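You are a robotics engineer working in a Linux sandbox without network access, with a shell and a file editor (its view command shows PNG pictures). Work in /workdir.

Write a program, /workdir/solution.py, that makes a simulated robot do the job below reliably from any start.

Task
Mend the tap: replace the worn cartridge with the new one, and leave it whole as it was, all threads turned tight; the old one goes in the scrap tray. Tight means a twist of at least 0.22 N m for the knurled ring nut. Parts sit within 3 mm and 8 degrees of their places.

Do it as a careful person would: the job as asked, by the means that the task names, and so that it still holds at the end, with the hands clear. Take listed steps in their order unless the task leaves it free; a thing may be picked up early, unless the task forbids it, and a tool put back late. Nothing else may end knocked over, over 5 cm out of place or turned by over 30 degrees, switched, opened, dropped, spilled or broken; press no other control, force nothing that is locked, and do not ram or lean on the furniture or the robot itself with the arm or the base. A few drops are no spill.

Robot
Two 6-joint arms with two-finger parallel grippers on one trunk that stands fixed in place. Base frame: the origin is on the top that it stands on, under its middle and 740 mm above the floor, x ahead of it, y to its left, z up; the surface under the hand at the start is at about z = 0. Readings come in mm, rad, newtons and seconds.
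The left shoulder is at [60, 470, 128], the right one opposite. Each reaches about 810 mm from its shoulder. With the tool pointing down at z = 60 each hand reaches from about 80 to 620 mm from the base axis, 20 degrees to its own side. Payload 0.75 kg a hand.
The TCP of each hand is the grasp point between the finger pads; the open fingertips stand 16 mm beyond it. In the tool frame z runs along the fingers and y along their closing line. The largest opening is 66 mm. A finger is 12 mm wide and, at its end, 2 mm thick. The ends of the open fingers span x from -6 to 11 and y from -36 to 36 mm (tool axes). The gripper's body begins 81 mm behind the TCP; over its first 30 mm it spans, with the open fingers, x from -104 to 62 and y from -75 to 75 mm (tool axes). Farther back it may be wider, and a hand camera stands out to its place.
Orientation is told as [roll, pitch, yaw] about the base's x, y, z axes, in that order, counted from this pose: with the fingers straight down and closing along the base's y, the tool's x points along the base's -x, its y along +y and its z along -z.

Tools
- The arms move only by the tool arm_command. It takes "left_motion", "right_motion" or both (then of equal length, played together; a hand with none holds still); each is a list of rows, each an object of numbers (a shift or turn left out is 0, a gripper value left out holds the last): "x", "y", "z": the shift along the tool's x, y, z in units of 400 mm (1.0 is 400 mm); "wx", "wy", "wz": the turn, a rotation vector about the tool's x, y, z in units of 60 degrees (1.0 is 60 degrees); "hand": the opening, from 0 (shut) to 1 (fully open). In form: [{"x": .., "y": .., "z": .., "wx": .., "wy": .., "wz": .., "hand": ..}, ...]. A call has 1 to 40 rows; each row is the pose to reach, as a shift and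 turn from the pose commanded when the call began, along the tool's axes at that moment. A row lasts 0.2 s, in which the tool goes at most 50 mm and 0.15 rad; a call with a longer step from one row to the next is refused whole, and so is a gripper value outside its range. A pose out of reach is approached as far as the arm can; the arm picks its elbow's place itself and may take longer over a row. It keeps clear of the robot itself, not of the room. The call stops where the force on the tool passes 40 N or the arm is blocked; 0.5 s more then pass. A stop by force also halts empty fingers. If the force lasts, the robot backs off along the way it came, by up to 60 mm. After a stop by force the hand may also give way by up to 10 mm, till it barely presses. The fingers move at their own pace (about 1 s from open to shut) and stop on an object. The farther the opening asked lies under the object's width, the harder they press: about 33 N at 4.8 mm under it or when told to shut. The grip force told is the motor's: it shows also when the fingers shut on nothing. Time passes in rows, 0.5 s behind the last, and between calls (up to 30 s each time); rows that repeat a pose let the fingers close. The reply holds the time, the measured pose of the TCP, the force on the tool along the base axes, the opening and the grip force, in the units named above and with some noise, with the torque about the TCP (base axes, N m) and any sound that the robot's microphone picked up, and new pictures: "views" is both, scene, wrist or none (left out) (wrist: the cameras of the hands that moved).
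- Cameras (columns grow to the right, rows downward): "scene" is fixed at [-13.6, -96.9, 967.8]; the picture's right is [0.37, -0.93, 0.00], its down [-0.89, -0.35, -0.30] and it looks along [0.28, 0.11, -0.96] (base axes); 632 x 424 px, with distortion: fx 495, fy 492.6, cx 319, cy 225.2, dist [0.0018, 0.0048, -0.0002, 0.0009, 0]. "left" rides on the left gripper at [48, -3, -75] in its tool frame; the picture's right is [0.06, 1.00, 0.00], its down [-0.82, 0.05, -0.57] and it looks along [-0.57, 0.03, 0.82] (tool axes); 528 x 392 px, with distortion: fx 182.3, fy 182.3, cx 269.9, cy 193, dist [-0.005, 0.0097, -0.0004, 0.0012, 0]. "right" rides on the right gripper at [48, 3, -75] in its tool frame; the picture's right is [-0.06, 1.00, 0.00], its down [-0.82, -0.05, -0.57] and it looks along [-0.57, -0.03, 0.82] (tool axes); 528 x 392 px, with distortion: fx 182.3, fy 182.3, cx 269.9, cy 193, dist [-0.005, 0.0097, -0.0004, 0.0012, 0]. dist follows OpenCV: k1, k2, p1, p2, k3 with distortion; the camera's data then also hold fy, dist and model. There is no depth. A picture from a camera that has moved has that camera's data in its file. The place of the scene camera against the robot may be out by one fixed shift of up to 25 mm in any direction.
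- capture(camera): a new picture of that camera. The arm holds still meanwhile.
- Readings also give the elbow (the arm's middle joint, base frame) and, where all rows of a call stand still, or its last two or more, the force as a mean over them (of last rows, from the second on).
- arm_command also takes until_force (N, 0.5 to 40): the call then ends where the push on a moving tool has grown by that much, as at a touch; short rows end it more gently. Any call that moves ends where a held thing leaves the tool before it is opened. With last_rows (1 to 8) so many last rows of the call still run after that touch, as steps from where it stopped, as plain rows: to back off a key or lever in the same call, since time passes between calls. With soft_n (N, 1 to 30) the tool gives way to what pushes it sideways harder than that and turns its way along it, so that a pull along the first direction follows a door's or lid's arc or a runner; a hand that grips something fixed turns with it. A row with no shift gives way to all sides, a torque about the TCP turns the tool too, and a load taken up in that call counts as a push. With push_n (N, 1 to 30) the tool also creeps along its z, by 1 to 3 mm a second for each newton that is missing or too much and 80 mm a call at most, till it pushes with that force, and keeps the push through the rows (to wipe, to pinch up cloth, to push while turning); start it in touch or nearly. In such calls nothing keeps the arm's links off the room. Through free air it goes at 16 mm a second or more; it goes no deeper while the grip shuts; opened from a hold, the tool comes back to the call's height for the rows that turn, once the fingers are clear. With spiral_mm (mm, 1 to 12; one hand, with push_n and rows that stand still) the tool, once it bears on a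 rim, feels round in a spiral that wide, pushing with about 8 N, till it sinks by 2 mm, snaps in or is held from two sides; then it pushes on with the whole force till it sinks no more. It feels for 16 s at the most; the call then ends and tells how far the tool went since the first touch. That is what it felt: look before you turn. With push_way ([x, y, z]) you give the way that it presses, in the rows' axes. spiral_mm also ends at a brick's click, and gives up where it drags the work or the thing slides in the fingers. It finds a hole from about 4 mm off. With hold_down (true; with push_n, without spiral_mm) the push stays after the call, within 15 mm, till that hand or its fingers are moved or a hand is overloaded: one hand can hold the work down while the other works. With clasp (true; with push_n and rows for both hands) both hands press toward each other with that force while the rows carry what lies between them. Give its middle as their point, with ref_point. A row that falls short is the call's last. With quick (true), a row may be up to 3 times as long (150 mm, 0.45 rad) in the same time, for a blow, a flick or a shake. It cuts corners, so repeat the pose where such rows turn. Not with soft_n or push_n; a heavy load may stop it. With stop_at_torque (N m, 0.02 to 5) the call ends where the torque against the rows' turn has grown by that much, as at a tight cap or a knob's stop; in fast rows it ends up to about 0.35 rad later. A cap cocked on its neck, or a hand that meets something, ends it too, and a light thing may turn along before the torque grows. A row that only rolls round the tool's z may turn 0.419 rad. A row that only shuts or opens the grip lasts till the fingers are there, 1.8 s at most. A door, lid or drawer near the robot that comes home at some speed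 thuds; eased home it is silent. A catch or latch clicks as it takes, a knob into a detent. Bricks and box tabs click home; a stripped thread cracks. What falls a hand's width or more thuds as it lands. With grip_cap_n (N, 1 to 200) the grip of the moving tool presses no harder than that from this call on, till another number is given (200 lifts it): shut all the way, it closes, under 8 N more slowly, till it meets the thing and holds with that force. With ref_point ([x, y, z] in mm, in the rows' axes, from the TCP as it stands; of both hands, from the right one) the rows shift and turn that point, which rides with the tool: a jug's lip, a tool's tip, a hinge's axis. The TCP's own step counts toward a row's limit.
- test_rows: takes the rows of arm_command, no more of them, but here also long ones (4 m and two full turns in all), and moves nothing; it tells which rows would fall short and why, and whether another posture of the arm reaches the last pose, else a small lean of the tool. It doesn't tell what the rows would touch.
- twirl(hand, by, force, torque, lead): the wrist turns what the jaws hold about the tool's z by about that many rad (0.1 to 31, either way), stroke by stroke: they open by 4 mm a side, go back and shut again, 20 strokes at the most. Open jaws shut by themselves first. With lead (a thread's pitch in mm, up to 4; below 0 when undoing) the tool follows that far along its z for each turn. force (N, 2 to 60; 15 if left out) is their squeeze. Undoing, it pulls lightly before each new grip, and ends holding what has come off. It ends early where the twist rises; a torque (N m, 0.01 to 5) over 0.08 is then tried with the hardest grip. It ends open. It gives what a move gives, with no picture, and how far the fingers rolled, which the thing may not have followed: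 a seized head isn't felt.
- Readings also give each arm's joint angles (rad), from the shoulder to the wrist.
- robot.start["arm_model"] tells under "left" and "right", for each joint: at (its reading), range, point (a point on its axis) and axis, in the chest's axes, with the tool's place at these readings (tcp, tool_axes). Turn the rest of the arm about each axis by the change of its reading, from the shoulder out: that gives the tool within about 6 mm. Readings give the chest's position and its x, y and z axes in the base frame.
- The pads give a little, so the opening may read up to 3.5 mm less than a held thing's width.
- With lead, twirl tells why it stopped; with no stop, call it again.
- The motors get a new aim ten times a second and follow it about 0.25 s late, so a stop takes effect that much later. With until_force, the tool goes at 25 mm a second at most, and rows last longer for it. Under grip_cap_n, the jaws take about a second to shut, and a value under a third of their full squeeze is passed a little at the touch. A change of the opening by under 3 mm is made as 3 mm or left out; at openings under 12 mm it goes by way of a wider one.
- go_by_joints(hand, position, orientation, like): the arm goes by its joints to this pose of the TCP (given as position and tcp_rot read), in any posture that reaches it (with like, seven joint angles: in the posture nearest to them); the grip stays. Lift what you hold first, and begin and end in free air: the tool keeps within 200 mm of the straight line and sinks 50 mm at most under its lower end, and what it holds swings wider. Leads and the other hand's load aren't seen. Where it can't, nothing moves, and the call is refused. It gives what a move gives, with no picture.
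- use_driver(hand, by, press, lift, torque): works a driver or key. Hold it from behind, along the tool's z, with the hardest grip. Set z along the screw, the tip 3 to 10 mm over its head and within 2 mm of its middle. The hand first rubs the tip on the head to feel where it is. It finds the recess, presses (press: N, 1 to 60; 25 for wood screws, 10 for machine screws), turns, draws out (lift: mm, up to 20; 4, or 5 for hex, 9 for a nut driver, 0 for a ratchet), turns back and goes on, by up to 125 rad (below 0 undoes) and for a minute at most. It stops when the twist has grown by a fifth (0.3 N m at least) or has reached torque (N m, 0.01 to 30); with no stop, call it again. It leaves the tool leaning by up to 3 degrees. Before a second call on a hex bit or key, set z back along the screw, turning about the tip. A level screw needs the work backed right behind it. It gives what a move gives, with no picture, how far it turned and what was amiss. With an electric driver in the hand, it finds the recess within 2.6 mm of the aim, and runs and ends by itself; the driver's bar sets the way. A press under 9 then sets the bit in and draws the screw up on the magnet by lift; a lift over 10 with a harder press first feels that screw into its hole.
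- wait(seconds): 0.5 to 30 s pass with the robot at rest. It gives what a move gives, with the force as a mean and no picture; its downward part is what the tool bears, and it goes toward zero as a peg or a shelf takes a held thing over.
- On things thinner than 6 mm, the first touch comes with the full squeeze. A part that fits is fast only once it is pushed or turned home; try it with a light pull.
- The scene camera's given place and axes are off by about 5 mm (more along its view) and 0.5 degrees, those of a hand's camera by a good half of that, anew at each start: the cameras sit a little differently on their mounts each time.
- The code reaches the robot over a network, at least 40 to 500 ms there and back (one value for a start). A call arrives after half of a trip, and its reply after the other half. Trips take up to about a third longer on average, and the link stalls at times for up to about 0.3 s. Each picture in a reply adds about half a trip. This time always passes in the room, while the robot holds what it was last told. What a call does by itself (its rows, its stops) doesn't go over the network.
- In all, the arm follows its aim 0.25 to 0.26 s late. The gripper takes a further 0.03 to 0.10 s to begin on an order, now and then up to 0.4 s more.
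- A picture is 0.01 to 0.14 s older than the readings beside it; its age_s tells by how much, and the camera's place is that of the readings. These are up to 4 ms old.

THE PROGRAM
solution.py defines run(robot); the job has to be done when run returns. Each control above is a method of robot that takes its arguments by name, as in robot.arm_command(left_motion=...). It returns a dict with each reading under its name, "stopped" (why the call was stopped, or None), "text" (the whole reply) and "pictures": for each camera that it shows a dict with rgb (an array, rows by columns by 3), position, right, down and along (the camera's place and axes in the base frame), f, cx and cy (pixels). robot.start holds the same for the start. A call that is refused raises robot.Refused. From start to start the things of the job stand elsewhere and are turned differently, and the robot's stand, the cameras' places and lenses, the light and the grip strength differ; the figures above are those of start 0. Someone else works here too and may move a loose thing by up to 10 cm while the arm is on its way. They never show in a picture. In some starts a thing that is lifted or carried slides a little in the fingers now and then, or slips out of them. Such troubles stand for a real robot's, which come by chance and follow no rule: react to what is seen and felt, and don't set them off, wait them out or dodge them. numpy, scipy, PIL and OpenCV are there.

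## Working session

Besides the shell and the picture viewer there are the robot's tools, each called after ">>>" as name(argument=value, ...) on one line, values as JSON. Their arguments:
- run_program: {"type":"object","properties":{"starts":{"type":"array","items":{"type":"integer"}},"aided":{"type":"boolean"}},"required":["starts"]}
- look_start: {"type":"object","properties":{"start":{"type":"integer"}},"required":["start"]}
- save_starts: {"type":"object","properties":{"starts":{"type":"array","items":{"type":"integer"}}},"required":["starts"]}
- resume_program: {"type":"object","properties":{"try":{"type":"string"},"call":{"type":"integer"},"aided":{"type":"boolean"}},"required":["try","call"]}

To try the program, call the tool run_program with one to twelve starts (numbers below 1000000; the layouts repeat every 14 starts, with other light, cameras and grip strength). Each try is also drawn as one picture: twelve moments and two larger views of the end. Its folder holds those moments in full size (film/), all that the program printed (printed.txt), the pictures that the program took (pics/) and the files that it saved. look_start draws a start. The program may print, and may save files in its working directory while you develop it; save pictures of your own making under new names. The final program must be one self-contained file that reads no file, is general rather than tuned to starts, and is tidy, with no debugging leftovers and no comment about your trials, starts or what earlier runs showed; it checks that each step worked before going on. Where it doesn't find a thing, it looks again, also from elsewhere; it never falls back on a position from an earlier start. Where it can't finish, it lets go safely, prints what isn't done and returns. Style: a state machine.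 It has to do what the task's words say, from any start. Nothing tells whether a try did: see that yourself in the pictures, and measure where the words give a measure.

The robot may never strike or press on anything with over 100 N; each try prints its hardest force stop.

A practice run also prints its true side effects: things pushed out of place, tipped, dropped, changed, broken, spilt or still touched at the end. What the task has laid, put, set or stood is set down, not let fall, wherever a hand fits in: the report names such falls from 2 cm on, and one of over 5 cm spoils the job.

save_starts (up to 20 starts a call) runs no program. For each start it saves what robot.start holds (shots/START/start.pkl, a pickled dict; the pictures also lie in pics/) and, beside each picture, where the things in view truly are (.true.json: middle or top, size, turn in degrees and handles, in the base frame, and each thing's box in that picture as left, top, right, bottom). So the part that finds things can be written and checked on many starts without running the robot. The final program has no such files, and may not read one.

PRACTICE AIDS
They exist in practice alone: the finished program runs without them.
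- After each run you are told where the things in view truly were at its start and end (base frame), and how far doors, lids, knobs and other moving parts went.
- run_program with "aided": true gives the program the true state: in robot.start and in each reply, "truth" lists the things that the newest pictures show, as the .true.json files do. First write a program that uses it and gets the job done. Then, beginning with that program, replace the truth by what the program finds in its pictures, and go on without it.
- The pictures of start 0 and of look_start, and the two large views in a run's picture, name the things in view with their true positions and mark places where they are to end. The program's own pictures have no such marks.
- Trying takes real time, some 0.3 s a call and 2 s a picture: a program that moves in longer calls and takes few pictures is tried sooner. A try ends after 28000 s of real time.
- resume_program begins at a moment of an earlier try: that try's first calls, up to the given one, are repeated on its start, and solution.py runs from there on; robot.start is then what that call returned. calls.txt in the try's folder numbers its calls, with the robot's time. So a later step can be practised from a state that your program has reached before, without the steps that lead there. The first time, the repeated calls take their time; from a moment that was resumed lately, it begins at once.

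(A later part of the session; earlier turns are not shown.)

```bash
cd /workdir && cat src/f_bench.py
```

```text
# ---------------------------------------------------------------- the bench

def hand_points(gap=OPEN):
    """Points on the hand's outside, in the tool frame: the rail, the housings across it, the wrist and the fingers."""
    points = [(x, y, -81) for x in (-27, 27) for y in range(-75, 76, 25)] + [(0, y, -81) for y in (-75, 0, 75)]
    points += [(x, y, -81) for x in (-104, -78, -52) for y in (-27, 0, 27)] + [(-104, y, -130) for y in (-27, 27)]
    points += [(x, y, -65) for x in (38, 62) for y in (-9, 9)] + [(x, y, -200) for x in (-50, 50) for y in (-50, 50)]
    for up in (0, 12, 25, 40, 60, 80):
        points += [(x, side * y, 16 - up) for side in (-1, 1) for x in (-6 - 0.15 * up, 11 + 0.25 * up)
                   for y in (gap / 2, gap / 2 + 3 + 0.4 * up)]
    return np.array(points, float)


def hand_way(gap=OPEN):
    """Points of the room that the hand needs to come and go along its fingers."""
    points = hand_points(gap)
    points[points[:, 2] <= -65] *= [1.08, 1.08, 1]
    return np.concatenate([points - back * UP for back in (0, 30, 60, 90)])


def over_table(tool, gap=OPEN):
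    """By how much the hand keeps off the table; the farther from the TCP, the less surely its place is known."""
    points = hand_points(gap)
    return float((carry(tool, points)[:, 2] + 1.5 - 0.08 * np.linalg.norm(points - 16 * UP, axis=1)).min())


def posts_of(shape, frame):
    """Upright posts (x, y, radius, top) that cover a shape."""
    x, y, radius, bottom, top = shape.solids.T
    middles, half = carry(frame, np.c_[x, y, (bottom + top) / 2]), (top - bottom) / 2
    sine, cosine = np.sin(lean_of(frame)), np.cos(lean_of(frame))
    return np.c_[middles[:, :2], np.hypot(radius, half * sine), middles[:, 2] + half * cosine + radius * sine]


def beside(points, posts):
    """How far each point lies to the side of each post."""
    return np.linalg.norm(points[..., None, :2] - posts[:, :2], axis=-1) - posts[:, 2]


def clearance(points, posts):
    """The least distance between some points and some posts; over all but the leading axes of the points."""
    return np.maximum(beside(points, posts), points[..., None, 2] - posts[:, 3]).min((-1, -2))


def hand_on(frame, height, yaw, ahead=0.0):
    """The tool pose with the fingers down the axis of a thing at frame, and the TCP that high over its foot."""
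    return frame @ hand_down(height * UP, yaw - heading(frame[:3, 0])) @ pose((-ahead, 0, 0))


def backed(tool, distance):
    return tool @ pose(-distance * UP)


def knees(heights):
    """A few indices such that straight lines between them keep over the heights, and close to them."""
    kept = [0]
    while kept[-1] < len(heights) - 1:
        first = kept[-1]
        for last in range(len(heights) - 1, first, -1):
            over = np.linspace(heights[first], heights[last], last - first + 1) - heights[first:last + 1]
            if over.min() > -2 and over.max() < 25:
                break
        kept.append(last)
    return kept


TRAY = Shape(None, [(x, y, 12, 0, 30) for x in np.linspace(-57, 57, 7) for y in np.linspace(-47, 47, 6)
                    if abs(x) > 50 or abs(y) > 40])
FOOT = Shape(None, [(x, y, 25, 0, 8) for x in (-60, -38, 0, 38, 60) for y in (-28, 0, 28) if abs(x) < 50 or y == 0])


class Bench:
    """What is known of the things on the table, and where that leaves room for a hand."""

    def __init__(self, arms):
        self.parts = self.worn, self.new, self.nut, self.shroud, self.lever = tap_parts()
        self.stack = [self.worn, self.nut, self.shroud, self.lever]
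        self.tap, self.tray, self.loose, self.views = None, None, {}, []
        self.lever_turn, self.hand_yaw = 0.0, 0.0
        self.fixtures = [(0, 0, 55, 50), (-10, 0, 30, 900)]
        self.shoulders = [arm.chain.shoulder for arm in arms]
        for x, y, _ in self.shoulders:
            self.fixtures += [(x, y, 120, 35), (x, y, 62, 190)]
        self.open = np.any([arm.chain.reaches(TABLE_CELLS, 100) for arm in arms], 0)
        self.open &= beside(TABLE_CELLS, np.array(self.fixtures)).min(-1) > 10

    def note_leaflet(self, edge):
        for x, y, _ in edge:
            self.fixtures += [(x + depth, y, 12, 20 + 2 * depth) for depth in range(10, 140, 20)]
            self.open &= (TABLE_CELLS[..., 0] < x) | (np.abs(TABLE_CELLS[..., 1] - y) > 12)

    def shun(self, spot):
        """Has a spot left out when a free one is sought."""
        self.fixtures.append((spot[0], spot[1], 10, -10))

    def cells_for(self, part, near, reach, not_at=()):
        """The cells of the open table within reach of a point, but for those where another thing stands."""
        cells = self.open & cells_near(near, reach) & ~cells_near(self.tap[:3, 3], 36)
        others = [carry(frame, other.middle) for other, frame in self.loose.items() if other is not part]
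        for place in chain(not_at, others):
            cells &= ~cells_near(place, 30)
        return cells

    def find(self, views, part, near, reach, least=0.5, tumbled=False, not_at=()):
        """The fit of a part on those cells; None if none has the least score.  A round one keeps its yaw."""
        fit = find_part(views, part, self.cells_for(part, near, reach, not_at), tumbled)
        if fit and part in self.loose and not part.has_handle and lean_of(fit.pose) < 5 * DEG:
            fit.pose = fit.pose @ upright((0, 0, 0), heading((inverse(fit.pose) @ self.loose[part])[:3, 0]))
        return fit if fit and fit.score > least else None

    def seat(self, part, rise=0.0):
        return self.tap @ upright((part.seat + rise) * UP, self.lever_turn * part.has_handle)

    def top(self):
        return max([NECK_TOP] + [part.seat + part.height for part in self.stack])

    def in_tray(self, point):
        return self.tray is not None and bool(np.all(np.abs(carry(inverse(self.tray), point)) < (58, 48, 40)))

    def things(self):
        """The (shape, pose) of the tap's pieces and the loose parts."""
        pieces = [] if self.tap is None else [(shape, self.tap @ at) for shape, at in tap_pieces(self.stack)]
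        return pieces + list(self.loose.items())

    def posts(self, but=None):
        things = self.things() + [(FOOT, self.tap), (TRAY, self.tray)]
        return np.vstack([self.fixtures] + [posts_of(shape, frame) for shape, frame in things
                                            if shape is not but and frame is not None])

    def rooms(self, tools, points, but=None):
        """How much room points that ride with the tool have at each of some poses."""
        posts = self.posts(but)
        return np.array([clearance(carry(tool, points), posts) for tool in tools])

    def review(self, view):
        """Keeps a new view, and finds again the parts that it shows to have been moved."""
        self.views = self.views[:3] + self.views[3:][-2:] + [view]
        for part, frame in list(self.loose.items()):
            if frame[2, 2] > 0.9 and view.without(part).share(carry(frame, part.face), TABLE) > 0.7:
                fit = self.find([view], part, frame[:3, 3], 130)
                if fit:
                    self.loose[part] = fit.pose
                    view.screens = [(shape, fit.pose if shape is part else at) for shape, at in view.screens]

    def bare(self, points):
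        """Which points were bare table when they were last seen."""
        out = np.zeros(points.shape[:-1], bool)
        for view in self.views:
            out = np.where(view.shows(points), view.colour(points, TABLE) > 0.4, out)
        return out

    def route(self, arm, goal):
        """Poses that take the hand over the things in between to a goal; None if there is no way.  What it holds
        is kept low."""
        start, posts, points = arm.tool, self.posts(), hand_points(arm.gap)
        margin = 12 if arm.part else 16
        if arm.part:
            points = np.r_[points, carry(arm.grasp, arm.part.shell)]
        for end in (start, goal):
            room = np.maximum(beside(carry(end, points), posts), carry(end, points)[:, 2:] - posts[:, 3]).min(0)
            posts[:, 2] -= np.where(posts[:, 3] > 160, np.maximum(margin + 1 - room, 0), 0)
        floor = 0 if arm.part else min(start[2, 3], goal[2, 3])

        def leg(first, last):
            frames = np.array(arm.chain.path(first, last, 8))
            frames[:, 2, 3] = 0
            needs = []
            for frame in frames:
                placed = carry(frame, points)
                tops = np.where(beside(placed, posts) < margin, posts[:, 3], 4).max(1)
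                needs.append(max(floor, (tops + margin - placed[:, 2]).max()))
            frames[:, 2, 3] = ndimage.maximum_filter1d(needs, 3)
            highest = np.maximum(np.minimum(arm.chain.ceiling(frames[:, :3, 3]), 340), max(start[2, 3], goal[2, 3]))
            if np.any(frames[:, 2, 3] > highest):
                return None
            return list(frames[knees(frames[:, 2, 3])])

        def detours():
            yield []
            for distance, share, way in grid([70, 140], [0.5, 0, 1], np.arange(8) * np.pi / 4):
                via = start[:3, 3] + share * (goal[:3, 3] - start[:3, 3]) + distance * along(way)
                if arm.chain.reaches(via, 200) and via[0] > min(100, start[0, 3], goal[0, 3]):
                    bearing = heading(via - arm.chain.shoulder)
                    yield [hand_down(via, bearing + arm.chain.roll_of(end)) for end in (start, goal)]

        def straightened(end):
            leans = lean_of(end) > 15 * DEG and apart(start, goal) > 60
            return [hand_down(backed(end, 90)[:3, 3], yaw_of_hand(end))] if leans else []

        for detour in detours():
            way = [start] + straightened(start) + detour + straightened(goal) + [goal]
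            stops = []
            for first, last in zip(way, way[1:]):
                more = leg(first, last)
                if more is None:
                    break
                stops += more
            else:
                stops = [start] + stops + [goal]
                if not arm.part:
                    stops[1][2, 3], stops[-2][2, 3] = max(stops[1][2, 3], start[2, 3]), max(stops[-2][2, 3], goal[2, 3])
                return [stop for before, stop in zip(stops, stops[1:]) if apart(before, stop) > 1]
        return None

    def best_pose(self, arm, tools, merits, points, but=None, least=3.0):
        """Of some tool poses, the one that the arm can take with the most merit and room; None if there is none."""
        rooms = self.rooms(tools, points, but)
        for k in np.argsort(-np.asarray(merits) - np.minimum(rooms, 22)):
            roll = ROLL_RANGE - 0.1 - 0.7 * lean_of(tools[k])
            if rooms[k] > least and abs(arm.chain.roll_of(tools[k])) < roll and arm.chain.allows(tools[k]):
                return tools[k]
        return None

    def viewpoints(self, arm, point, heights, backs):
        """Up to three tool poses, well apart in yaw, from which the camera sees a point.  They are at one of some
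        heights over it and drawn back by one of some distances; the first that is named is liked best."""
        bearing, chosen = heading(point - arm.chain.shoulder), []
        height, back, roll = grid(heights, backs, steps(2.6, 0.2)).T
        tools = np.array([hand_down(point + up * UP, bearing + yaw) @ pose((x, 0, 0))
                          for up, x, yaw in zip(height, back, roll)])
        merits = -0.2 * np.abs(height - heights[0]) - 0.2 * np.abs(back - backs[0]) - np.abs(roll)
        reached = arm.chain.reaches(tools[:, :3, 3], tools[:, 2, 3] + 10)
        for shape, frame in self.things() if point[2] < 50 else ():
            if shape not in self.loose:
                points = carry(inverse(frame), point + spots(20, 15, 6))
                eyes = (inverse(frame) @ tools @ arm.stated_mount)[:, :3, 3]
                merits -= [60 * hidden(points, eye, shape.solids).mean() for eye in eyes]
        for _ in range(3):
            nearest = np.min([1.8 * reached] + [np.abs(wrap(bearing + roll - yaw_of_hand(tool))) for tool in chosen], 0)
            fresh = nearest > 0.5
            tool = self.best_pose(arm, tools[fresh], (merits + 25 * nearest)[fresh], hand_points(), least=15)
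            chosen += [] if tool is None else [tool]
        return chosen

    def view_yaw(self, arm):
        """The hand's yaw for work at the tap: from behind the spout the camera sees the most of it."""
        askew = steps(np.pi, 5 * DEG)
        tools = [hand_on(self.tap, self.top() + 40, heading(self.tap[:3, 0]) + each) for each in askew]
        tool = self.best_pose(arm, tools, -40 * np.abs(askew), hand_points(), least=10)
        if tool is None:
            raise Trouble("the hand can't get at the tap")
        return yaw_of_hand(tool)

    def stroke(self, arm):
        """The ends of the longest range of the wrist's roll in which the hand turns freely over the tap."""
        rolls = steps(2.7, 0.1)
        tools = [hand_on(self.tap, self.nut.seat + self.nut.grip, arm.chain.bearing(self.tap) + roll) for roll in rolls]
        posts = np.array(self.fixtures)
        ranges, _ = ndimage.label([clearance(carry(tool, hand_points()), posts) > 10 for tool in tools])
        free = rolls[ranges == np.r_[0, np.bincount(ranges)[1:]].argmax()]
        return free.min(), free.max()

    def mounting(self, arm, height, yaw):
        """The tool pose at which the part in the hand is on the tap's axis, with its foot at a height."""
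        onto = self.seat(arm.part, height - arm.part.seat)
        if not arm.part.has_handle:
            onto = level_with(upright((0, 0, 0), yaw - yaw_of_hand(arm.tool)) @ arm.load, onto)
        return onto @ inverse(arm.grasp)

    def can_mount(self, arm):
        """Whether the part sits well enough in the hand to be put on the tap."""
        part, tool = arm.part, self.mounting(arm, self.top() + 20, self.hand_yaw)
        off, _, height = carry(inverse(arm.grasp), np.zeros(3)) @ turn(heading(arm.grasp[0, :3]) * UP)
        most_off, most_lean = (3, 3.5 * DEG) if part is self.nut else (8, 14 * DEG)
        return (abs(off) < most_off and abs(height - part.grip) < 9 and -arm.grasp[2, 2] > np.cos(most_lean)
                and abs(arm.chain.roll_of(tool)) < ROLL_RANGE and arm.chain.allows(tool)
                and clearance(carry(tool, hand_points()), np.array(self.fixtures)) > 5)

    def grip(self, arm, part, frame):
        """The tool pose for taking a standing part with the fingers along its axis; None if there is none.  The
        lever and the shroud are best taken so that they go back on the tap turned as they were."""
        if frame[2, 2] < 0.6:
            return None
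        own, seated = heading(frame[:3, 0]), heading(self.seat(part)[:3, 0])
        if part.has_handle:
            turns = grid([0, 180], steps(40, 10)).sum(1) * DEG
            roll = wrap(turns + seated - arm.chain.bearing(self.tap))
            yaws, merits = own + turns, -15 * np.abs(wrap(turns)) - 60 * (np.abs(roll) > ROLL_RANGE - 0.1)
        else:
            turns = steps(180, 10) * DEG
            yaws = own + turns + self.hand_yaw - seated
            merits = 18 * (part is self.shroud) * (turns == 0) - 2 * np.abs(wrap(yaws - yaw_of_hand(arm.tool)))
        ahead = 0 if part is self.nut else 1.5
        return self.best_grip(arm, part, [hand_on(frame, part.grip, yaw, ahead) for yaw in yaws], merits)

    def any_grip(self, arm, part, frame):
        """The tool pose for taking a part however it lies; None if there is none.  One that is on its side or its
        head is taken with a leaning hand, so that leaning the other way will turn it up.  Where there is no room
        for that, the lever is taken by its handle."""
        tool = self.grip(arm, part, frame)
        if tool is not None:
            return tool
        handle, axis, tools, merits = frame[:3, 0] * part.has_handle, frame[:3, 2], [], []

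        def offer(point, closing, way, merit):
            closing = closing / norm(closing)
            for side in (closing, -closing):
                depth = 7 + 5 * abs(side @ axis)
                tools.append(pose(carry(frame, point), np.c_[np.cross(side, way), side, way]) @ pose((-2.5, 0, -depth)))
                merits.append(merit - 2 * abs(wrap(yaw_of_hand(tools[-1]) - yaw_of_hand(arm.tool))))

        for lean in filter(lambda each: norm(each) < 50, grid(steps(48, 6), steps(48, 6), [0])):
            way = turn(lean * DEG) @ -UP
            crooked = np.arccos(np.clip(-way @ axis, -1, 1)) / DEG
            merit = -0.3 * norm(lean) - max(crooked, 50) * (part is not self.worn)
            merit -= 60 * (crooked > 100 and way @ handle > 0.05)
            across, lengthwise = np.cross(way, axis), axis - way * (way @ axis)
            if norm(across) > 0.05 and abs(across @ handle) < 0.65 * norm(across):
                offer(part.middle, across, way, merit)
            if abs(crooked - 90) < 5 and part.squat and abs(lengthwise @ handle) < 0.65:
                offer(part.middle, lengthwise, way, merit - 25)
            if part.has_handle and norm(lean) < 30:
                offer((66, 0, 19), np.cross(way, handle), way, -300 - norm(lean))
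        return self.best_grip(arm, part, tools, np.array(merits))

    def best_grip(self, arm, part, tools, merits):
        """The best of some grips, each raised a little if it is too near the table."""
        lifts = np.array([max(-over_table(tool), 0) for tool in tools])
        fair = [k for k, tool in enumerate(tools) if lifts[k] < 7 and arm.chain.reaches(tool[:3, 3], 110)]
        raised = [pose(lifts[k] * UP) @ tools[k] for k in fair]
        return self.best_pose(arm, raised, (merits - lifts)[fair], hand_way(part.berth), part, -3.0)

    def taker(self, arms, part):
        """The first of some arms that can take a loose part along its axis or, failing that, anyhow."""
        frame = self.loose[part]
        return next((arm for grip in (self.grip, self.any_grip) for arm in arms if grip(arm, part, frame) is not None),
                    None)

    def opening(self, part, tool):
        """How wide the fingers are best opened to go round a part."""
        gaps = np.linspace(OPEN, part.berth, 5)
        return gaps[np.argmax([min(self.rooms([tool], hand_way(gap), part)[0], 7) + 0.1 * gap for gap in gaps])]

    def lifted(self, arm):
        """The tool pose to which a part that has just been gripped is lifted off the table with the most room."""
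        points = np.r_[hand_points(arm.gap), carry(arm.grasp, arm.part.shell)]
        backwards = 20 * arm.tool[:3, 2] / arm.tool[2, 2]
        ways = np.r_[[backwards, 20 * UP], spots(10, 20, 8), spots(20, 20, 8)]
        rooms = sum(np.minimum(self.rooms(shifted(arm.tool, share * ways), points), 7) for share in (0.5, 1))
        return pose(ways[np.argmax(rooms - 0.1 * np.linalg.norm(ways - backwards, axis=1))]) @ arm.tool

    def placing(self, arm, spot, room=18.0):
        """The tool pose at which the part in the hand touches a spot; None if there is no room.  The hand leans so
        as to stand the part up or, if that is too far, to lay it on its side."""
        part, way = arm.part, np.cross(arm.grasp[:3, 2], -UP)
        crooked = np.arccos(np.clip(-arm.grasp[2, 2], -1, 1)) / DEG
        if crooked < (55 if part is self.worn else 100):
            tilt = 0
        else:
            tilt = 180 if crooked > 155 else 60 if part.has_handle else 90
        for lean in np.linspace(np.clip(crooked - tilt, -56, 56) * DEG, 0, 20):
            rotation = FINGERS_DOWN @ turn(way / (norm(way) + 1e-9) * lean)
            tool = part.resting(rotation @ arm.grasp[:3, :3]) @ inverse(arm.grasp)
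            if abs(lean) < 8 * DEG or over_table(tool, arm.gap + 8) > 0:
                break
        yaws = yaw_of_hand(arm.tool) + steps(np.pi, 15 * DEG)
        tools = [upright(spot, yaw) @ tool for yaw in yaws]
        merits = -4 * np.abs(wrap(yaws - yaw_of_hand(arm.tool)))
        if part.has_handle:
            merits -= [15 * abs(wrap(heading((each @ arm.grasp)[:3, 0]) - heading(self.tap[:3, 0]))) for each in tools]
        points = np.r_[hand_way(arm.gap + 16), carry(arm.grasp, part.shell)]
        return self.best_pose(arm, tools, merits, points, least=0.0 if self.in_tray(spot) else room)

    def free_spots(self, arms, near):
        """Bare places with room round them that each of these arms reaches, the best first.  What both of the
        robot's arms reach is kept free for handing things over."""
        cells = grid(np.arange(40, 520, 15.0), np.arange(-500, 501, 15.0), [0.0])
        cells = cells[np.all([arm.chain.reaches(cells, 150) & (arm.chain.distance(cells) > 220) for arm in arms], 0)]
        posts = self.posts()
        shared = np.max([np.linalg.norm((cells - each)[:, :2], axis=1) for each in self.shoulders], 0)
        rooms, headrooms = (beside(cells, some).min(1) for some in (posts, posts[posts[:, 3] > 110]))
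        costs = np.linalg.norm((cells - near)[:, :2], axis=1) - 2.5 * np.minimum(rooms, 80) - np.minimum(headrooms, 130)
        costs += np.clip(640 - shared, 0, 60) * 1.5 * (len(set(arms)) == 1)
        cells = cells[[k for k in np.argsort(costs) if rooms[k] > 36 and not self.in_tray(cells[k])][:500]]
        return cells[self.bare(cells[:, None] + np.concatenate([spots(r, 0, 10) for r in (12, 30, 45)])).mean(1) > 0.95]
```

```bash
cd /workdir && sed -n 1,360p src/g_job.py
```

```text
# ---------------------------------------------------------------- the worker

class Worker:
    """The moves and looks that the steps of the job are made of.  main is the arm that works at the tap."""

    def __init__(self, robot):
        self.link = Link(robot)
        self.arms = [Arm(self.link, side) for side in ("left", "right")]
        self.bench = Bench(self.arms)
        self.arm = self.main = None
        self.sightings, self.scene_shift, self.fallen = [], np.zeros(3), set()

    def travel(self, goal, arm=None):
        arm = arm or self.arm
        way = [goal] if self.bench.tap is None else self.bench.route(arm, goal)
        if way is None:
            raise Trouble("there is no free way for the hand")
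        arm.go(*way, pace=30 if arm.part else 45)

    def stand_aside(self, arm):
        side = np.sign(arm.chain.shoulder[1])
        goal = hand_down((220, 330 * side, 300), -side * np.pi / 2)
        if norm(gap_between(arm.tool, goal)[:3]) > 30:
            self.travel(goal, arm)

    def use(self, arm):
        if self.arm not in (None, arm):
            self.stand_aside(self.arm)
        self.arm = arm

    def measure(self, arm, tools):
        """Looks at the tap from some poses, and fits the arms' errors and the tap's place to all that has been seen."""
        bench = self.bench
        self.use(arm)
        for tool in tools:
            self.travel(tool)
            view, pieces = arm.look(), tap_pieces(bench.stack)
            fit = fit_tap(view, bench.stack, bench.tap)
            fit = fit and view.fit(pieces, fit.pose, view.tool, [3, 3, 3, 1, 1, 1.5])
            if fit and fit.share() > 0.6:
                self.sightings.append((view, fit))
                bench.tap = calibrate(self.arms, bench.tap, self.sightings)

    def scene_view(self):
        picture = Picture(self.link.call("capture", camera="scene")["pictures"]["scene"])
        view = View(picture, pose(self.scene_shift) @ picture.place)
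        view.screens = self.bench.things()
        return view

    def look(self):
        view = self.arm.look(self.bench.things())
        self.bench.review(view)
        return view

    def views_over(self, point, heights, backs):
        """Views of a point of the table from several sides."""
        point = point * [1, 1, 0]
        for arm in sorted(self.arms, key=lambda each: each.chain.distance(point) - 60 * (each is self.arm)):
            tools = self.bench.viewpoints(arm, point, heights, backs) if arm.chain.reaches(point, 100) else []
            for tool in tools:
                self.use(arm)
                if self.bench.route(arm, tool) is not None:
                    self.travel(tool)
                    yield self.look()
            if tools:
                return

    def views_round(self, place):
        """Views of the table from more and more places, beginning near a point."""
        yield from self.views_over(place, [215], [0, 50])
        for arm in self.arms:
            self.stand_aside(arm)
        yield self.scene_view()
        for point in sorted(grid([330, 150], [-280, -90, 90, 280], [0.0]), key=lambda each: norm(each - place)):
            yield from self.views_over(point, [215], [0, 50])

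    def sight_tap(self, view, stack):
        """Corrects the tap's pose by a view from close by."""
        fit = fit_tap(view, stack, self.bench.tap)
        if fit:
            self.bench.tap = fit.pose

    def view_top(self):
        """Looks at the tap from above; gives the fit of its topmost part, or None if that isn't there."""
        bench, part = self.bench, self.bench.stack[-1]
        self.use(self.main)
        if part in self.fallen:
            return self.inspect_top()
        self.travel(hand_on(bench.tap, bench.top() + 36, bench.hand_yaw))
        view = self.look()
        self.sight_tap(view, bench.stack[:-1])
        fit = find_on_tap([view], part, bench.seat(part))
        if fit.score < (0.1 if part.speckled else 0.5):
            return self.inspect_top()
        if abs(fit.rise) < 2:
            self.sight_tap(view, bench.stack)
            fit = find_on_tap([view], part, bench.seat(part))
        return fit

    def inspect_top(self):
        """The same from several sides, for a part that may hang on the tap anyhow."""
        bench, part, sights = self.bench, self.bench.stack[-1], []
        top = carry(bench.tap, bench.top() * UP)
        sides = sorted(bench.viewpoints(self.arm, top, [52], [60, 30]), key=self.arm.chain.roll_of)
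        for tool in sides + [hand_on(bench.tap, bench.top() + 52, bench.hand_yaw)]:
            self.travel(tool)
            view = self.look()
            self.sight_tap(view, bench.stack[:-1])
            sights.append((view, bench.tap))
        for view, tap in sights:
            view.place, view.tool = (bench.tap @ inverse(tap) @ frame for frame in (view.place, view.tool))
            view.screens = bench.things()
        fit = find_on_tap([view for view, _ in sights[::-1]], part, bench.seat(part))
        return fit if fit.score > (0.25 if part.speckled else 0.4) else None

    def take_hold(self, part, frame, tool):
        """Brings the open hand round a part, along its fingers, and grips it."""
        arm = self.arm
        clear = backed(tool, 22 - carry(inverse(tool) @ frame, part.shell)[:, 2].min())
        arm.go(clear, pace=20)
        if self.bench.opening(part, tool) < arm.gap - 3:
            arm.open(self.bench.opening(part, tool))
        arm.settle(clear, side=2.5, height=5, lean=2, tries=2)
        arm.go(backed(tool, 7), pace=20)
        arm.settle(tool)
        arm.close_on(part, frame)
        self.fallen.discard(part)

    def grip_top(self, part, fit):
        """Grips the topmost part of the tap where it has just been seen."""
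        bench = self.bench
        tool = hand_on(fit.pose, part.grip, bench.hand_yaw, 1.5)
        if fit.crooked:
            tool = bench.any_grip(self.arm, part, fit.pose)
            if tool is None:
                raise Trouble(f"no hand can get at the {part.name}")
            self.travel(backed(tool, 55))
        self.take_hold(part, fit.pose, tool)

    def let_go(self):
        """Opens the fingers and draws the hand back off the part."""
        arm = self.arm
        clear = 30 - carry(arm.grasp, arm.part.shell)[:, 2].min()
        arm.open(min(OPEN, arm.width + (10 if abs(arm.tool[2, 1]) > 0.3 else 18)))
        arm.go(backed(arm.tool, clear), pace=20)
        arm.open()

    def on_tap(self):
        """The position of the foot of the part in the hand, in the tap's axes."""
        return carry(inverse(self.bench.tap), self.arm.load[:3, 3])

    def slide_to(self, height, aim=(0, 0, 0)):
        """Moves the part in the hand along the tap's axis, or at aim from it, till its foot is at a height."""
        arm, way = self.arm, np.sign(height - self.on_tap()[2])
        for _ in range(20):
            now = self.on_tap()[2]
            if (now - height) * way > -3:
                return
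            goal = level_with(arm.load, self.bench.tap @ pose(aim + (now + np.clip(height - now, -10, 10)) * UP))
            arm.step(gap_between(arm.tool, goal @ inverse(arm.grasp)), pace=4)
        raise Trouble(f"the {arm.part.name} does not slide along the tap")

    def lower_on(self, aim):
        """Lowers the part in the hand, with its foot at aim from the tap's axis, till it meets resistance; gives its
        foot's height.  Short steps one way keep the joints sliding, and press only lightly on a rim."""
        arm, part, stalls = self.arm, self.arm.part, 0
        self.slide_to(part.entry + 12, aim)
        self.sight_tap(self.look(), self.bench.stack)
        for _ in range(30):
            now, tap = self.on_tap(), self.bench.tap
            guided = now[2] < part.entry - 4
            if stalls > 2 or now[2] < part.seat + 1.5 or guided and arm.value("contact_force")[2] > 8:
                break
            stride = min(6, now[2] - part.seat) if guided else 2.5
            goal = tap @ pose(now + np.clip(aim - now, -3, 3) * [1, 1, 0] * (not guided) - stride * UP)
            leans = lean_of(inverse(tap) @ arm.load) > 0.9 * DEG
            goal = level_with(arm.load, goal) if leans else pose(goal[:3, 3], arm.load[:3, :3])
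            arm.step(gap_between(arm.tool, goal @ inverse(arm.grasp)))
            stalls = stalls + 1 if now[2] - self.on_tap()[2] < 0.3 * stride else 0
        return self.on_tap()[2]

    def set_down(self, spot):
        """Lowers the part in the hand onto a spot till it is felt to touch, and lets go."""
        arm, part, tool = self.arm, self.arm.part, self.bench.placing(self.arm, spot, room=6.0)
        if tool is None:
            raise Trouble(f"there is no room for the {part.name}")
        self.travel(pose(14 * UP) @ tool)
        arm.settle(pose(9 * UP) @ tool, side=4, height=4, lean=1.5, tries=2)
        for _ in range(5):
            before = arm.tool[2, 3] - tool[2, 3]
            touched = arm.shift(-(max(before, 0) + 9) * UP, pace=3, until_force=5)
            height = arm.tool[2, 3] - tool[2, 3]
            if touched and (height < 2.5 or before - height < 0.7 and height < 15):
                break
        else:
            self.bench.shun(spot)
            raise Trouble(f"the {part.name} did not come down on the table")
        frame = pose(-height * UP) @ arm.load
        if frame[2, 2] > 0.9:
            frame = level_with(frame, upright(np.r_[frame[:2, 3], spot[2]]))
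        self.bench.loose[part] = frame
        self.let_go()

    def grip_nut(self, frame, roll):
        """Grips the ring nut on the tap, anew if it is in the hand, with the wrist rolled so far."""
        arm, nut = self.arm, self.bench.nut
        yaw = arm.chain.bearing(frame) + roll
        if not arm.part:
            self.travel(hand_on(self.bench.tap, self.bench.top() + 30, yaw))
            return self.take_hold(nut, frame, hand_on(frame, nut.grip, yaw))
        arm.open()
        arm.roll(arm.chain.roll_of(arm.tool) - roll)
        arm.settle(hand_on(frame, nut.grip, yaw))
        arm.close_on(nut, frame)

    def lifts(self):
        """Tries with a light pull whether the nut in the hand is off its thread; leaves it lifted if it is."""
        arm, low = self.arm, self.arm.tool[2, 3]
        for _ in range(3):
            arm.shift(6 * self.bench.tap[:3, 2], pace=3)
            if arm.tool[2, 3] - low > 5:
                return True
            if arm.value("contact_force")[2] < -12:
                break
        arm.shift((low - arm.tool[2, 3] - 2) * UP, pace=3)
        return False

    def turn_tight(self, last):
        """Turns the nut in the hand on till the wrist's roll is last; tells whether it got tight before that."""
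        arm = self.arm
        for _ in range(8):
            left = arm.chain.roll_of(arm.tool) - last
            if left < 0.15:
                break
            if arm.roll(left, pace=0.07, stop_at_torque=0.15):
                twists = []
                while len(twists) < (20 if max(twists, default=0) > TWIST / 2 else 12):
                    arm.send([(0, 0, 0, 0, 0, 0.015)] * 4)
                    twists.append(arm.value("wrist_torque")[2])
                    if twists[-1] > TWIST or max(twists) > max(LEAST_TWIST, twists[-1] + 0.06):
                        break
                if max(twists) > LEAST_TWIST:
                    print(f"    the ring nut took a twist of {max(twists):.2f} N m")
                    return True
        return False


# ---------------------------------------------------------------- the job

class Job(Worker):
    """The state machine.  Each state is a method that returns the next one."""

    def __init__(self, robot):
        super().__init__(robot)
        self.part, self.done, self.last_place = None, set(), np.array([250.0, 0, 100])
        self.pushes, self.duds = Counter(), []

    def run(self):
        state, setbacks = self.survey, Counter()
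        for _ in range(300):
            print(f"{self.link.readings['t']:6.0f} s  {state.__name__} {self.part.name if self.part else ''}")
            try:
                state = state()
            except Exception as trouble:
                print(f"Setback: {trouble}")
                setbacks[state.__name__, self.part] += 1
                state = {Miss: self.doubt, Crowded: self.make_room}.get(type(trouble), self.recover)
            if state is None or max(setbacks.values(), default=0) > 4:
                break
        self.withdraw()

    def survey(self):
        """Finds the tap, and measures the errors of the arms on it."""
        bench = self.bench
        for arm in self.arms:
            self.stand_aside(arm)
        scene, wrists = self.scene_view(), [arm.look() for arm in self.arms]
        afar = [(view, fit) for view in wrists for fit in [fit_tap_afresh(view, bench.stack)] if fit]
        for lead in [fit.pose for _, fit in afar] + [box for _, box in find_boxes(scene, 120, 100, 8, SLATE, 4)]:
            foot = lead[:3, 3] * [1, 1, 0]
            arm = min(self.arms, key=lambda each: each.chain.distance(foot))
            if not arm.chain.reaches(foot, 230) or norm(foot) < 100:
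                continue
            self.use(arm)
            across = min((heading(lead[:3, 0]) + side * np.pi / 2 for side in (-1, 1)),
                         key=lambda yaw: abs(arm.chain.roll_of(hand_down(foot, yaw))))
            arm.go(hand_down(foot + min(260, arm.chain.ceiling(foot)) * UP, across))
            view = arm.look()
            fit = fit_tap_afresh(view, bench.stack)
            if fit:
                break
        else:
            raise Trouble("the tap is not found")
        self.sightings = [(view, fit)]
        bench.tap = calibrate(self.arms, fit.pose, self.sightings)
        self.sightings += [(far, seen) for far, seen in afar if apart(seen.pose, fit.pose) < 80]
        bench.hand_yaw, bearing = bench.view_yaw(arm), arm.chain.bearing(bench.tap)
        rolls = np.clip([-1.8, 0, 1.8], *bench.stroke(arm))
        yaws = bearing + rolls[np.argsort(-np.abs(wrap(bench.hand_yaw - bearing) - rolls))[:2]]
        self.measure(arm, [hand_on(bench.tap, 215, yaw) for yaw in (*yaws, bench.hand_yaw)])
        other = next(each for each in self.arms if each is not arm)
        bearing = other.chain.bearing(bench.tap)
        while not other.chain.reaches(foot, 225):
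            foot = foot - 20 * along(bearing)
        self.measure(other, [hand_down(foot + 215 * UP, bearing + roll) for roll in (-0.7, 0.7)])
        for view in wrists:
            view.tool = view.reading @ view.arm.error(view.joints, view.arm.offsets)
            view.place = view.tool @ view.arm.camera(view.arm.camera_tilt)
        frames = shifted(bench.tap, grid(steps(42, 2), steps(42, 2), [0.0]))
        self.scene_shift = bench.tap[:3, 3] - scene.best_of(tap_pieces(bench.stack), bench.tap, frames, 1.5)[:3, 3]
        scene.place = pose(self.scene_shift) @ scene.place
        self.main, bench.views = arm, wrists + [scene]
        return self.take_stock

    def take_stock(self):
        """Notes where the other things are, and how the lever stands."""
        bench = self.bench
        for view in bench.views:
            view.screens = bench.things()
        bench.note_leaflet(find_leaflet(bench.views[-1]))
        fit = best(filter(None, (bench.find([view], bench.new, self.last_place, 400, 0.3) for view in bench.views)))
        if fit:
            bench.loose[bench.new] = upright(fit.pose[:3, 3] * [1, 1, 0])
        bench.tray = find_tray(*bench.views)
        fit = self.view_top()
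        if fit:
            bench.lever_turn = wrap(heading(fit.pose[:3, 0]) - heading(bench.tap[:3, 0]))
        return self.choose

    def choose(self):
        """Picks the part to deal with next, and what to do with it."""
        bench = self.bench
        for self.part in bench.parts:
            if self.part not in bench.stack and self.part not in bench.loose:
                return self.search
        if bench.tray is None:
            return self.search_tray
        for self.part, frame in bench.loose.items():
            if self.part is not bench.worn and (self.part in self.fallen or frame[2, 2] < 0.9):
                return self.fetch
        self.part = next((part for part in bench.parts if part not in self.done), None)
        if self.part is None:
            return None
        if bench.stack and bench.stack[-1] not in (self.done | {self.part}) - {bench.worn}:
            self.part = bench.stack[-1]
            return self.unscrew if self.part is bench.nut else self.take_off
        if self.part in bench.stack:
            return self.tighten if self.part is bench.nut else self.check_seat
        if self.part is bench.worn and bench.in_tray(bench.loose[self.part][:3, 3]):
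            return self.check_tray
        return self.fetch

    def deliver(self):
        """Decides where the part in the hand goes."""
        bench, arm = self.bench, self.arm
        if self.part is bench.worn:
            return self.scrap if bench.tray is not None and arm.chain.reaches(bench.tray[:3, 3], 120) else self.park
        due = self.part is next(part for part in bench.parts if part not in self.done)
```

```bash
cd /workdir && sed -n 360,700p src/g_job.py
```

```text
        due = self.part is next(part for part in bench.parts if part not in self.done)
        return self.put_on if due and arm is self.main and bench.can_mount(arm) else self.park

    def strike_off(self):
        """Forgets the place where the present part was thought to be."""
        bench = self.bench
        if self.part in bench.stack:
            bench.stack.remove(self.part)
        self.last_place = carry(bench.loose.pop(self.part, bench.seat(self.part)), self.part.middle)

    def missing(self):
        self.strike_off()
        raise Trouble(f"the {self.part.name} is not where it was")

    def doubt(self):
        """After a grip that has failed, has the part looked at more closely; what fails again was not the part."""
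        if self.part in self.fallen or self.part in self.bench.loose:
            self.strike_off()
            self.duds += [self.last_place] * (self.part in self.fallen and self.arm.gap < 4)
        self.fallen.add(self.part)
        return self.recover

    def make_room(self):
        """For a part that no hand can get at, has its nearest neighbour moved away or else the part sought anew."""
        bench, place = self.bench, self.bench.loose[self.part][:3, 3]
        distances = {part: norm(frame[:3, 3] - place) for part, frame in bench.loose.items() if part is not self.part}
        for other in sorted(distances, key=distances.get):
            if distances[other] < 130 and bench.taker(self.arms, other):
                self.part = other
                self.done.discard(other)
                return self.fetch
        self.strike_off()
        return self.choose

    def take_off(self):
        """Grips the topmost part of the tap."""
        fit = self.view_top()
        if fit is None:
            return self.missing
        self.grip_top(self.part, fit)
        return self.lift_off

    def unscrew(self):
        """Turns the ring nut off stroke by stroke, with a light pull after each."""
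        bench, fit = self.bench, self.view_top()
        if fit is None:
            return self.missing
        if fit.rise > 3 or fit.crooked:
            self.grip_top(bench.nut, fit)
            if self.lifts():
                return self.lift_off
        low, high = bench.stroke(self.arm)
        for turned in np.arange(0, 40, high - low):
            rise = min(fit.rise + PITCH * turned / (2 * np.pi), max(fit.rise, 6))
            self.grip_nut(level_with(fit.pose, bench.seat(bench.nut, rise)), low)
            self.arm.roll(low - high)
            if self.lifts():
                return self.lift_off
        raise Trouble("the ring nut does not come off")

    def lift_off(self):
        """Draws the part in the hand up off the tap."""
        bench, arm = self.bench, self.arm
        bench.stack.remove(self.part)
        if arm.load[2, 2] > np.cos(7 * DEG):
            self.slide_to(bench.top() + 12)
        else:
            arm.go(pose((bench.top() + 12 - carry(arm.load, self.part.shell)[:, 2].min()) * UP) @ arm.tool, pace=5)
            self.look()
        return self.deliver

    def arm_onward(self):
        """The arm that brings the present part to its end."""
        if self.part is self.bench.worn and self.bench.tray is not None:
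            return min(self.arms, key=lambda arm: arm.chain.distance(self.bench.tray[:3, 3]))
        return self.main

    def parking_spots(self):
        """Bare spots for the part in the hand, each with a tool pose over it.  Those come first from which the arm
        that is to take the part on can pick it up."""
        bench, arm = self.bench, self.arm
        for onward in (self.arm_onward(), arm):
            for spot in bench.free_spots([arm, onward], arm.load[:3, 3]):
                tool = bench.placing(arm, spot)
                if tool is not None:
                    standing = upright(spot, heading((tool @ arm.grasp)[:3, 0]))
                    if bench.grip(onward, self.part, standing) is not None:
                        yield spot, pose(30 * UP) @ tool

    def park(self):
        """Stands the part in the hand on a bare spot."""
        for spot, over in islice(self.parking_spots(), 40):
            if self.bench.route(self.arm, over) is not None:
                self.travel(over)
                self.look()
                self.set_down(spot)
                if self.bench.loose[self.part][2, 2] < 0.9:
                    self.strike_off()
                return self.choose
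        raise Trouble(f"there is no room for the {self.part.name}")

    def fetch(self):
        """Picks a part up from the table, once a close look has shown it where it was expected."""
        bench, part = self.bench, self.part
        arms = sorted(self.arms, key=lambda arm: arm is not self.arm_onward())
        for _ in range(5):
            expected, arm = bench.loose[part], bench.taker(arms, part)
            if arm is None:
                raise Crowded(f"no hand can get at the {part.name}")
            self.use(arm)
            planned = bench.any_grip(arm, part, expected)
            self.travel(backed(planned, 62))
            view = self.look()
            fit = find_again(view, part, bench.loose[part])
            if fit.score < (0.45 if expected[2, 2] > 0.9 else 0.25):
                fit = bench.find([view], part, expected[:3, 3], 130)
            if fit is None:
                return self.missing
            frame = level_with(fit.pose, upright(fit.pose[:3, 3])) if fit.pose[2, 2] > 0.99 else fit.pose
            bench.loose[part] = frame
            tool = bench.any_grip(arm, part, frame)
            if tool is None or apart(tool, planned) > 14:
                if apart(frame, expected) > 5:
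                    continue
                tool = pose((carry(frame, part.middle) - carry(expected, part.middle)) * [1, 1, 0]) @ planned
            self.take_hold(part, frame, tool)
            del bench.loose[part]
            arm.go(bench.lifted(arm), pace=12)
            self.look()
            return self.deliver
        raise Trouble(f"the {part.name} is not seen clearly")

    def scrap(self):
        """Stands the worn cartridge in the middle of the tray."""
        bench, arm = self.bench, self.arm
        for _ in range(4):
            spot = np.r_[bench.tray[:2, 3], 4]
            tool = bench.placing(arm, spot)
            if tool is None:
                return self.park
            self.travel(pose(42 * UP) @ tool)
            bench.tray = find_tray(self.look())
            if bench.tray is None:
                return self.park
            if norm(bench.tray[:2, 3] - spot[:2]) < 25:
                self.set_down(np.r_[bench.tray[:2, 3], 4])
                return self.choose
        raise Trouble("the tray is not seen clearly")

    def check_tray(self):
        """Makes sure by sight that the worn cartridge is in the tray."""
        bench, place = self.bench, self.bench.loose[self.part][:3, 3]
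        for view in chain([self.look()], islice(self.views_round(place), 3)):
            fit, tray = bench.find([view], self.part, place, 130, 0.4, True), find_tray(view)
            if fit and tray is not None:
                bench.loose[self.part], bench.tray = fit.pose, tray
                if bench.in_tray(carry(fit.pose, self.part.middle)):
                    self.done.add(self.part)
                return self.choose
        return self.missing

    def put_on(self):
        """Puts the part in the hand on the tap: the nut is started on its thread, the others are pushed home."""
        bench, arm, part, yaw = self.bench, self.arm, self.part, self.bench.hand_yaw
        self.travel(bench.mounting(arm, bench.top() + 20, yaw))
        self.sight_tap(self.look(), bench.stack)
        if not bench.can_mount(arm):
            return self.park
        if part is bench.nut:
            low, high = bench.stroke(arm)
            yaw = arm.chain.bearing(bench.tap) + high
            self.travel(bench.mounting(arm, bench.top() + 20, yaw))
        arm.settle(bench.mounting(arm, bench.top() + 15, yaw), side=2, height=4, lean=0.8, tries=3)
        self.link.snapped = False
        if part is bench.nut:
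            self.lower_on(np.zeros(3))
            arm.roll(high - low, push_n=5)
        elif any(self.lower_on(aim) < part.entry - 3.5 for aim in np.r_[np.zeros((1, 3)), spots(2.2, 0, 6)]):
            arm.press(FIRM_PUSH, -bench.tap[:3, 2], self.on_tap()[2] - part.seat + 4)
        else:
            self.slide_to(bench.top() + 12)
            raise Trouble(f"the {part.name} does not go on")
        bench.stack.append(part)
        self.let_go()
        return self.choose

    def check_seat(self):
        """Makes sure by sight, and by its snap if it has one, that the topmost part is home."""
        bench, part, fit = self.bench, self.part, self.view_top()
        if fit is None:
            return self.missing
        askew = abs(gap_between(bench.seat(part), fit.pose)[5]) * part.has_handle
        print(f"    it sits {fit.rise:.1f} mm over its seat{' and has snapped in' * self.link.snapped}")
        if fit.rise > 14 or fit.crooked or askew > 4.5 * DEG:
            return self.take_off
        sure = self.link.snapped or self.pushes[part] > 1
        if fit.rise < (2.7 if sure else 1.2) and (sure or part is bench.new):
            self.done.add(part)
            self.link.snapped = False
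            return self.choose
        return self.push_home if self.pushes[part] < 2 else self.take_off

    def push_home(self):
        """Presses on the topmost part with the fingertips."""
        bench, arm, part = self.bench, self.arm, self.part
        self.pushes[part] += 1
        self.link.snapped = False
        fit = self.view_top()
        if fit is None:
            return self.missing
        tool = hand_on(bench.seat(part, max(fit.rise, 0)), part.ledge + 16, bench.hand_yaw, 2.5)
        arm.go(backed(tool, 12), pace=20)
        arm.settle(backed(tool, 8), side=1.2, height=3)
        arm.open(38 if part is bench.shroud else 0)
        arm.press(FIRM_PUSH + 1.5 * self.pushes[part], -bench.tap[:3, 2], 15 + fit.rise)
        arm.go(backed(arm.tool, 6), pace=10)
        arm.open()
        return self.check_seat

    def tighten(self):
        """Turns the ring nut on stroke by stroke till it is tight, and makes sure by sight that it is down."""
        bench, fit = self.bench, self.view_top()
        if fit is None:
            return self.missing
        if fit.rise > 12.5 or fit.crooked:
            return self.unscrew
        low, high = bench.stroke(self.arm)
        for turned in np.arange(0, 2 * np.pi * (max(fit.rise, 0) / PITCH + 1.5), high - low):
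            rise = max(fit.rise - PITCH * turned / (2 * np.pi), 0)
            self.grip_nut(level_with(fit.pose, bench.seat(bench.nut, rise)), high)
            if fit.rise > 5 and not turned:
                self.arm.roll(high - low, push_n=5)
            elif self.turn_tight(low):
                break
        else:
            raise Trouble("the ring nut does not get tight")
        self.let_go()
        fit = self.view_top()
        if fit and fit.rise > 1.8:
            print(f"Setback: the ring nut has jammed {fit.rise:.1f} mm over its seat")
            return self.unscrew
        self.done.add(bench.nut)
        return self.choose

    def recover(self):
        """Gets the hand free after a setback, and finds out what has become of the part."""
        bench, arm, part = self.bench, self.arm, self.arm and self.arm.part
        if self.main is None:
            return self.survey
        if part is None:
            arm.open()
            arm.go(backed(arm.tool, 30), pace=15)
            return self.choose
        self.last_place = carry(arm.load, part.middle)
        bench.loose.pop(part, None)
        if arm.gap < 4:
            self.fallen.add(part)
            bench.stack += [part] * (part not in bench.stack and norm(self.on_tap()[:2]) < 130)
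            arm.part = None
            arm.go(backed(arm.tool, 30), pace=15)
            arm.open()
            return self.choose
        if norm(self.on_tap()[:2]) < 25 and self.on_tap()[2] < bench.top() + 3:
            bench.stack += [part] * (part not in bench.stack)
            self.fallen.add(part)
            self.let_go()
            return self.choose
        sunk = arm.gap < arm.width - 7
        arm.width, arm.grasp = arm.gap, pose(24 * sunk * UP) @ arm.grasp
        arm.go(pose(20 * UP) @ arm.tool, pace=12)
        self.look()
        return self.park if sunk else self.deliver

    def leads(self, tried):
        """Places where the lost part may lie, each with the score that is enough to believe it: where it last was on
        the table, where the table has changed since the start, and what looks like it in more and more views."""
        bench, part = self.bench, self.part
        if self.last_place[2] < 50 and all(norm(place - self.last_place) > 30 for place in tried):
            yield self.last_place, 0.35
        for arm in self.arms:
            self.stand_aside(arm)
        cells = bench.cells_for(part, self.last_place, 600, self.duds)
        places = changed_places(bench.views[2], self.scene_view(), cells, self.last_place)
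        for number, place in enumerate(places, 1):
            yield place, 0.3 if number == len(places) else 0.45
        for view in self.views_round(self.last_place):
            lead = bench.find([view], part, self.last_place, 450, 0.3, True, tried)
            if lead:
                yield carry(lead.pose, part.middle), 0.45

    def search(self):
        """Looks for a part whose place is not known, and makes sure of each lead from close by."""
        bench, part, tried, fits = self.bench, self.part, list(self.duds), []
        self.fallen.add(part)
        for place, enough in self.leads(tried):
            bench.loose[part] = upright(place * [1, 1, 0])
            close = list(self.views_over(place, [100, 135, 170], [20, 60, -20, 100]))
            del bench.loose[part]
            tried.append(place)
            fits += filter(None, [close and bench.find(close, part, place, 80 if part.has_handle else 50, 0.25, True)])
            if fits and best(fits).score > enough:
                break
        if not fits:
            bench.stack.append(part)
            self.duds.clear()
            raise Trouble(f"the {part.name} is not found on the table")
        bench.loose[part] = best(fits).pose
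        return self.choose

    def search_tray(self):
        for view in self.views_round(self.arm.tool[:3, 3]):
            self.bench.tray = find_tray(view)
            if self.bench.tray is not None:
                return self.choose
        raise Trouble("the tray is not found")

    def withdraw(self):
        """Puts down what is still in the hand, takes the hand out of the way and says how the job stands."""
        arm = self.arm
        if arm and arm.part and arm.part not in self.bench.stack:
            with suppress(Exception):
                self.part = arm.part
                self.park()
        if arm and arm.part and arm.part not in self.bench.stack:
            with suppress(Exception):
                arm.shift(-carry(arm.load, arm.part.shell)[:, 2].min() * UP, pace=5, until_force=10)
        if arm:
            with suppress(Exception):
                arm.open()
                arm.go(backed(arm.tool, 30), pace=15)
                self.stand_aside(arm)
        undone = [part.name for part in self.bench.parts if part not in self.done]
        print(f"Not done: these are not in their places: {', '.join(undone)}." if undone else "The tap is mended.")


def run(robot):
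    Job(robot).run()
```

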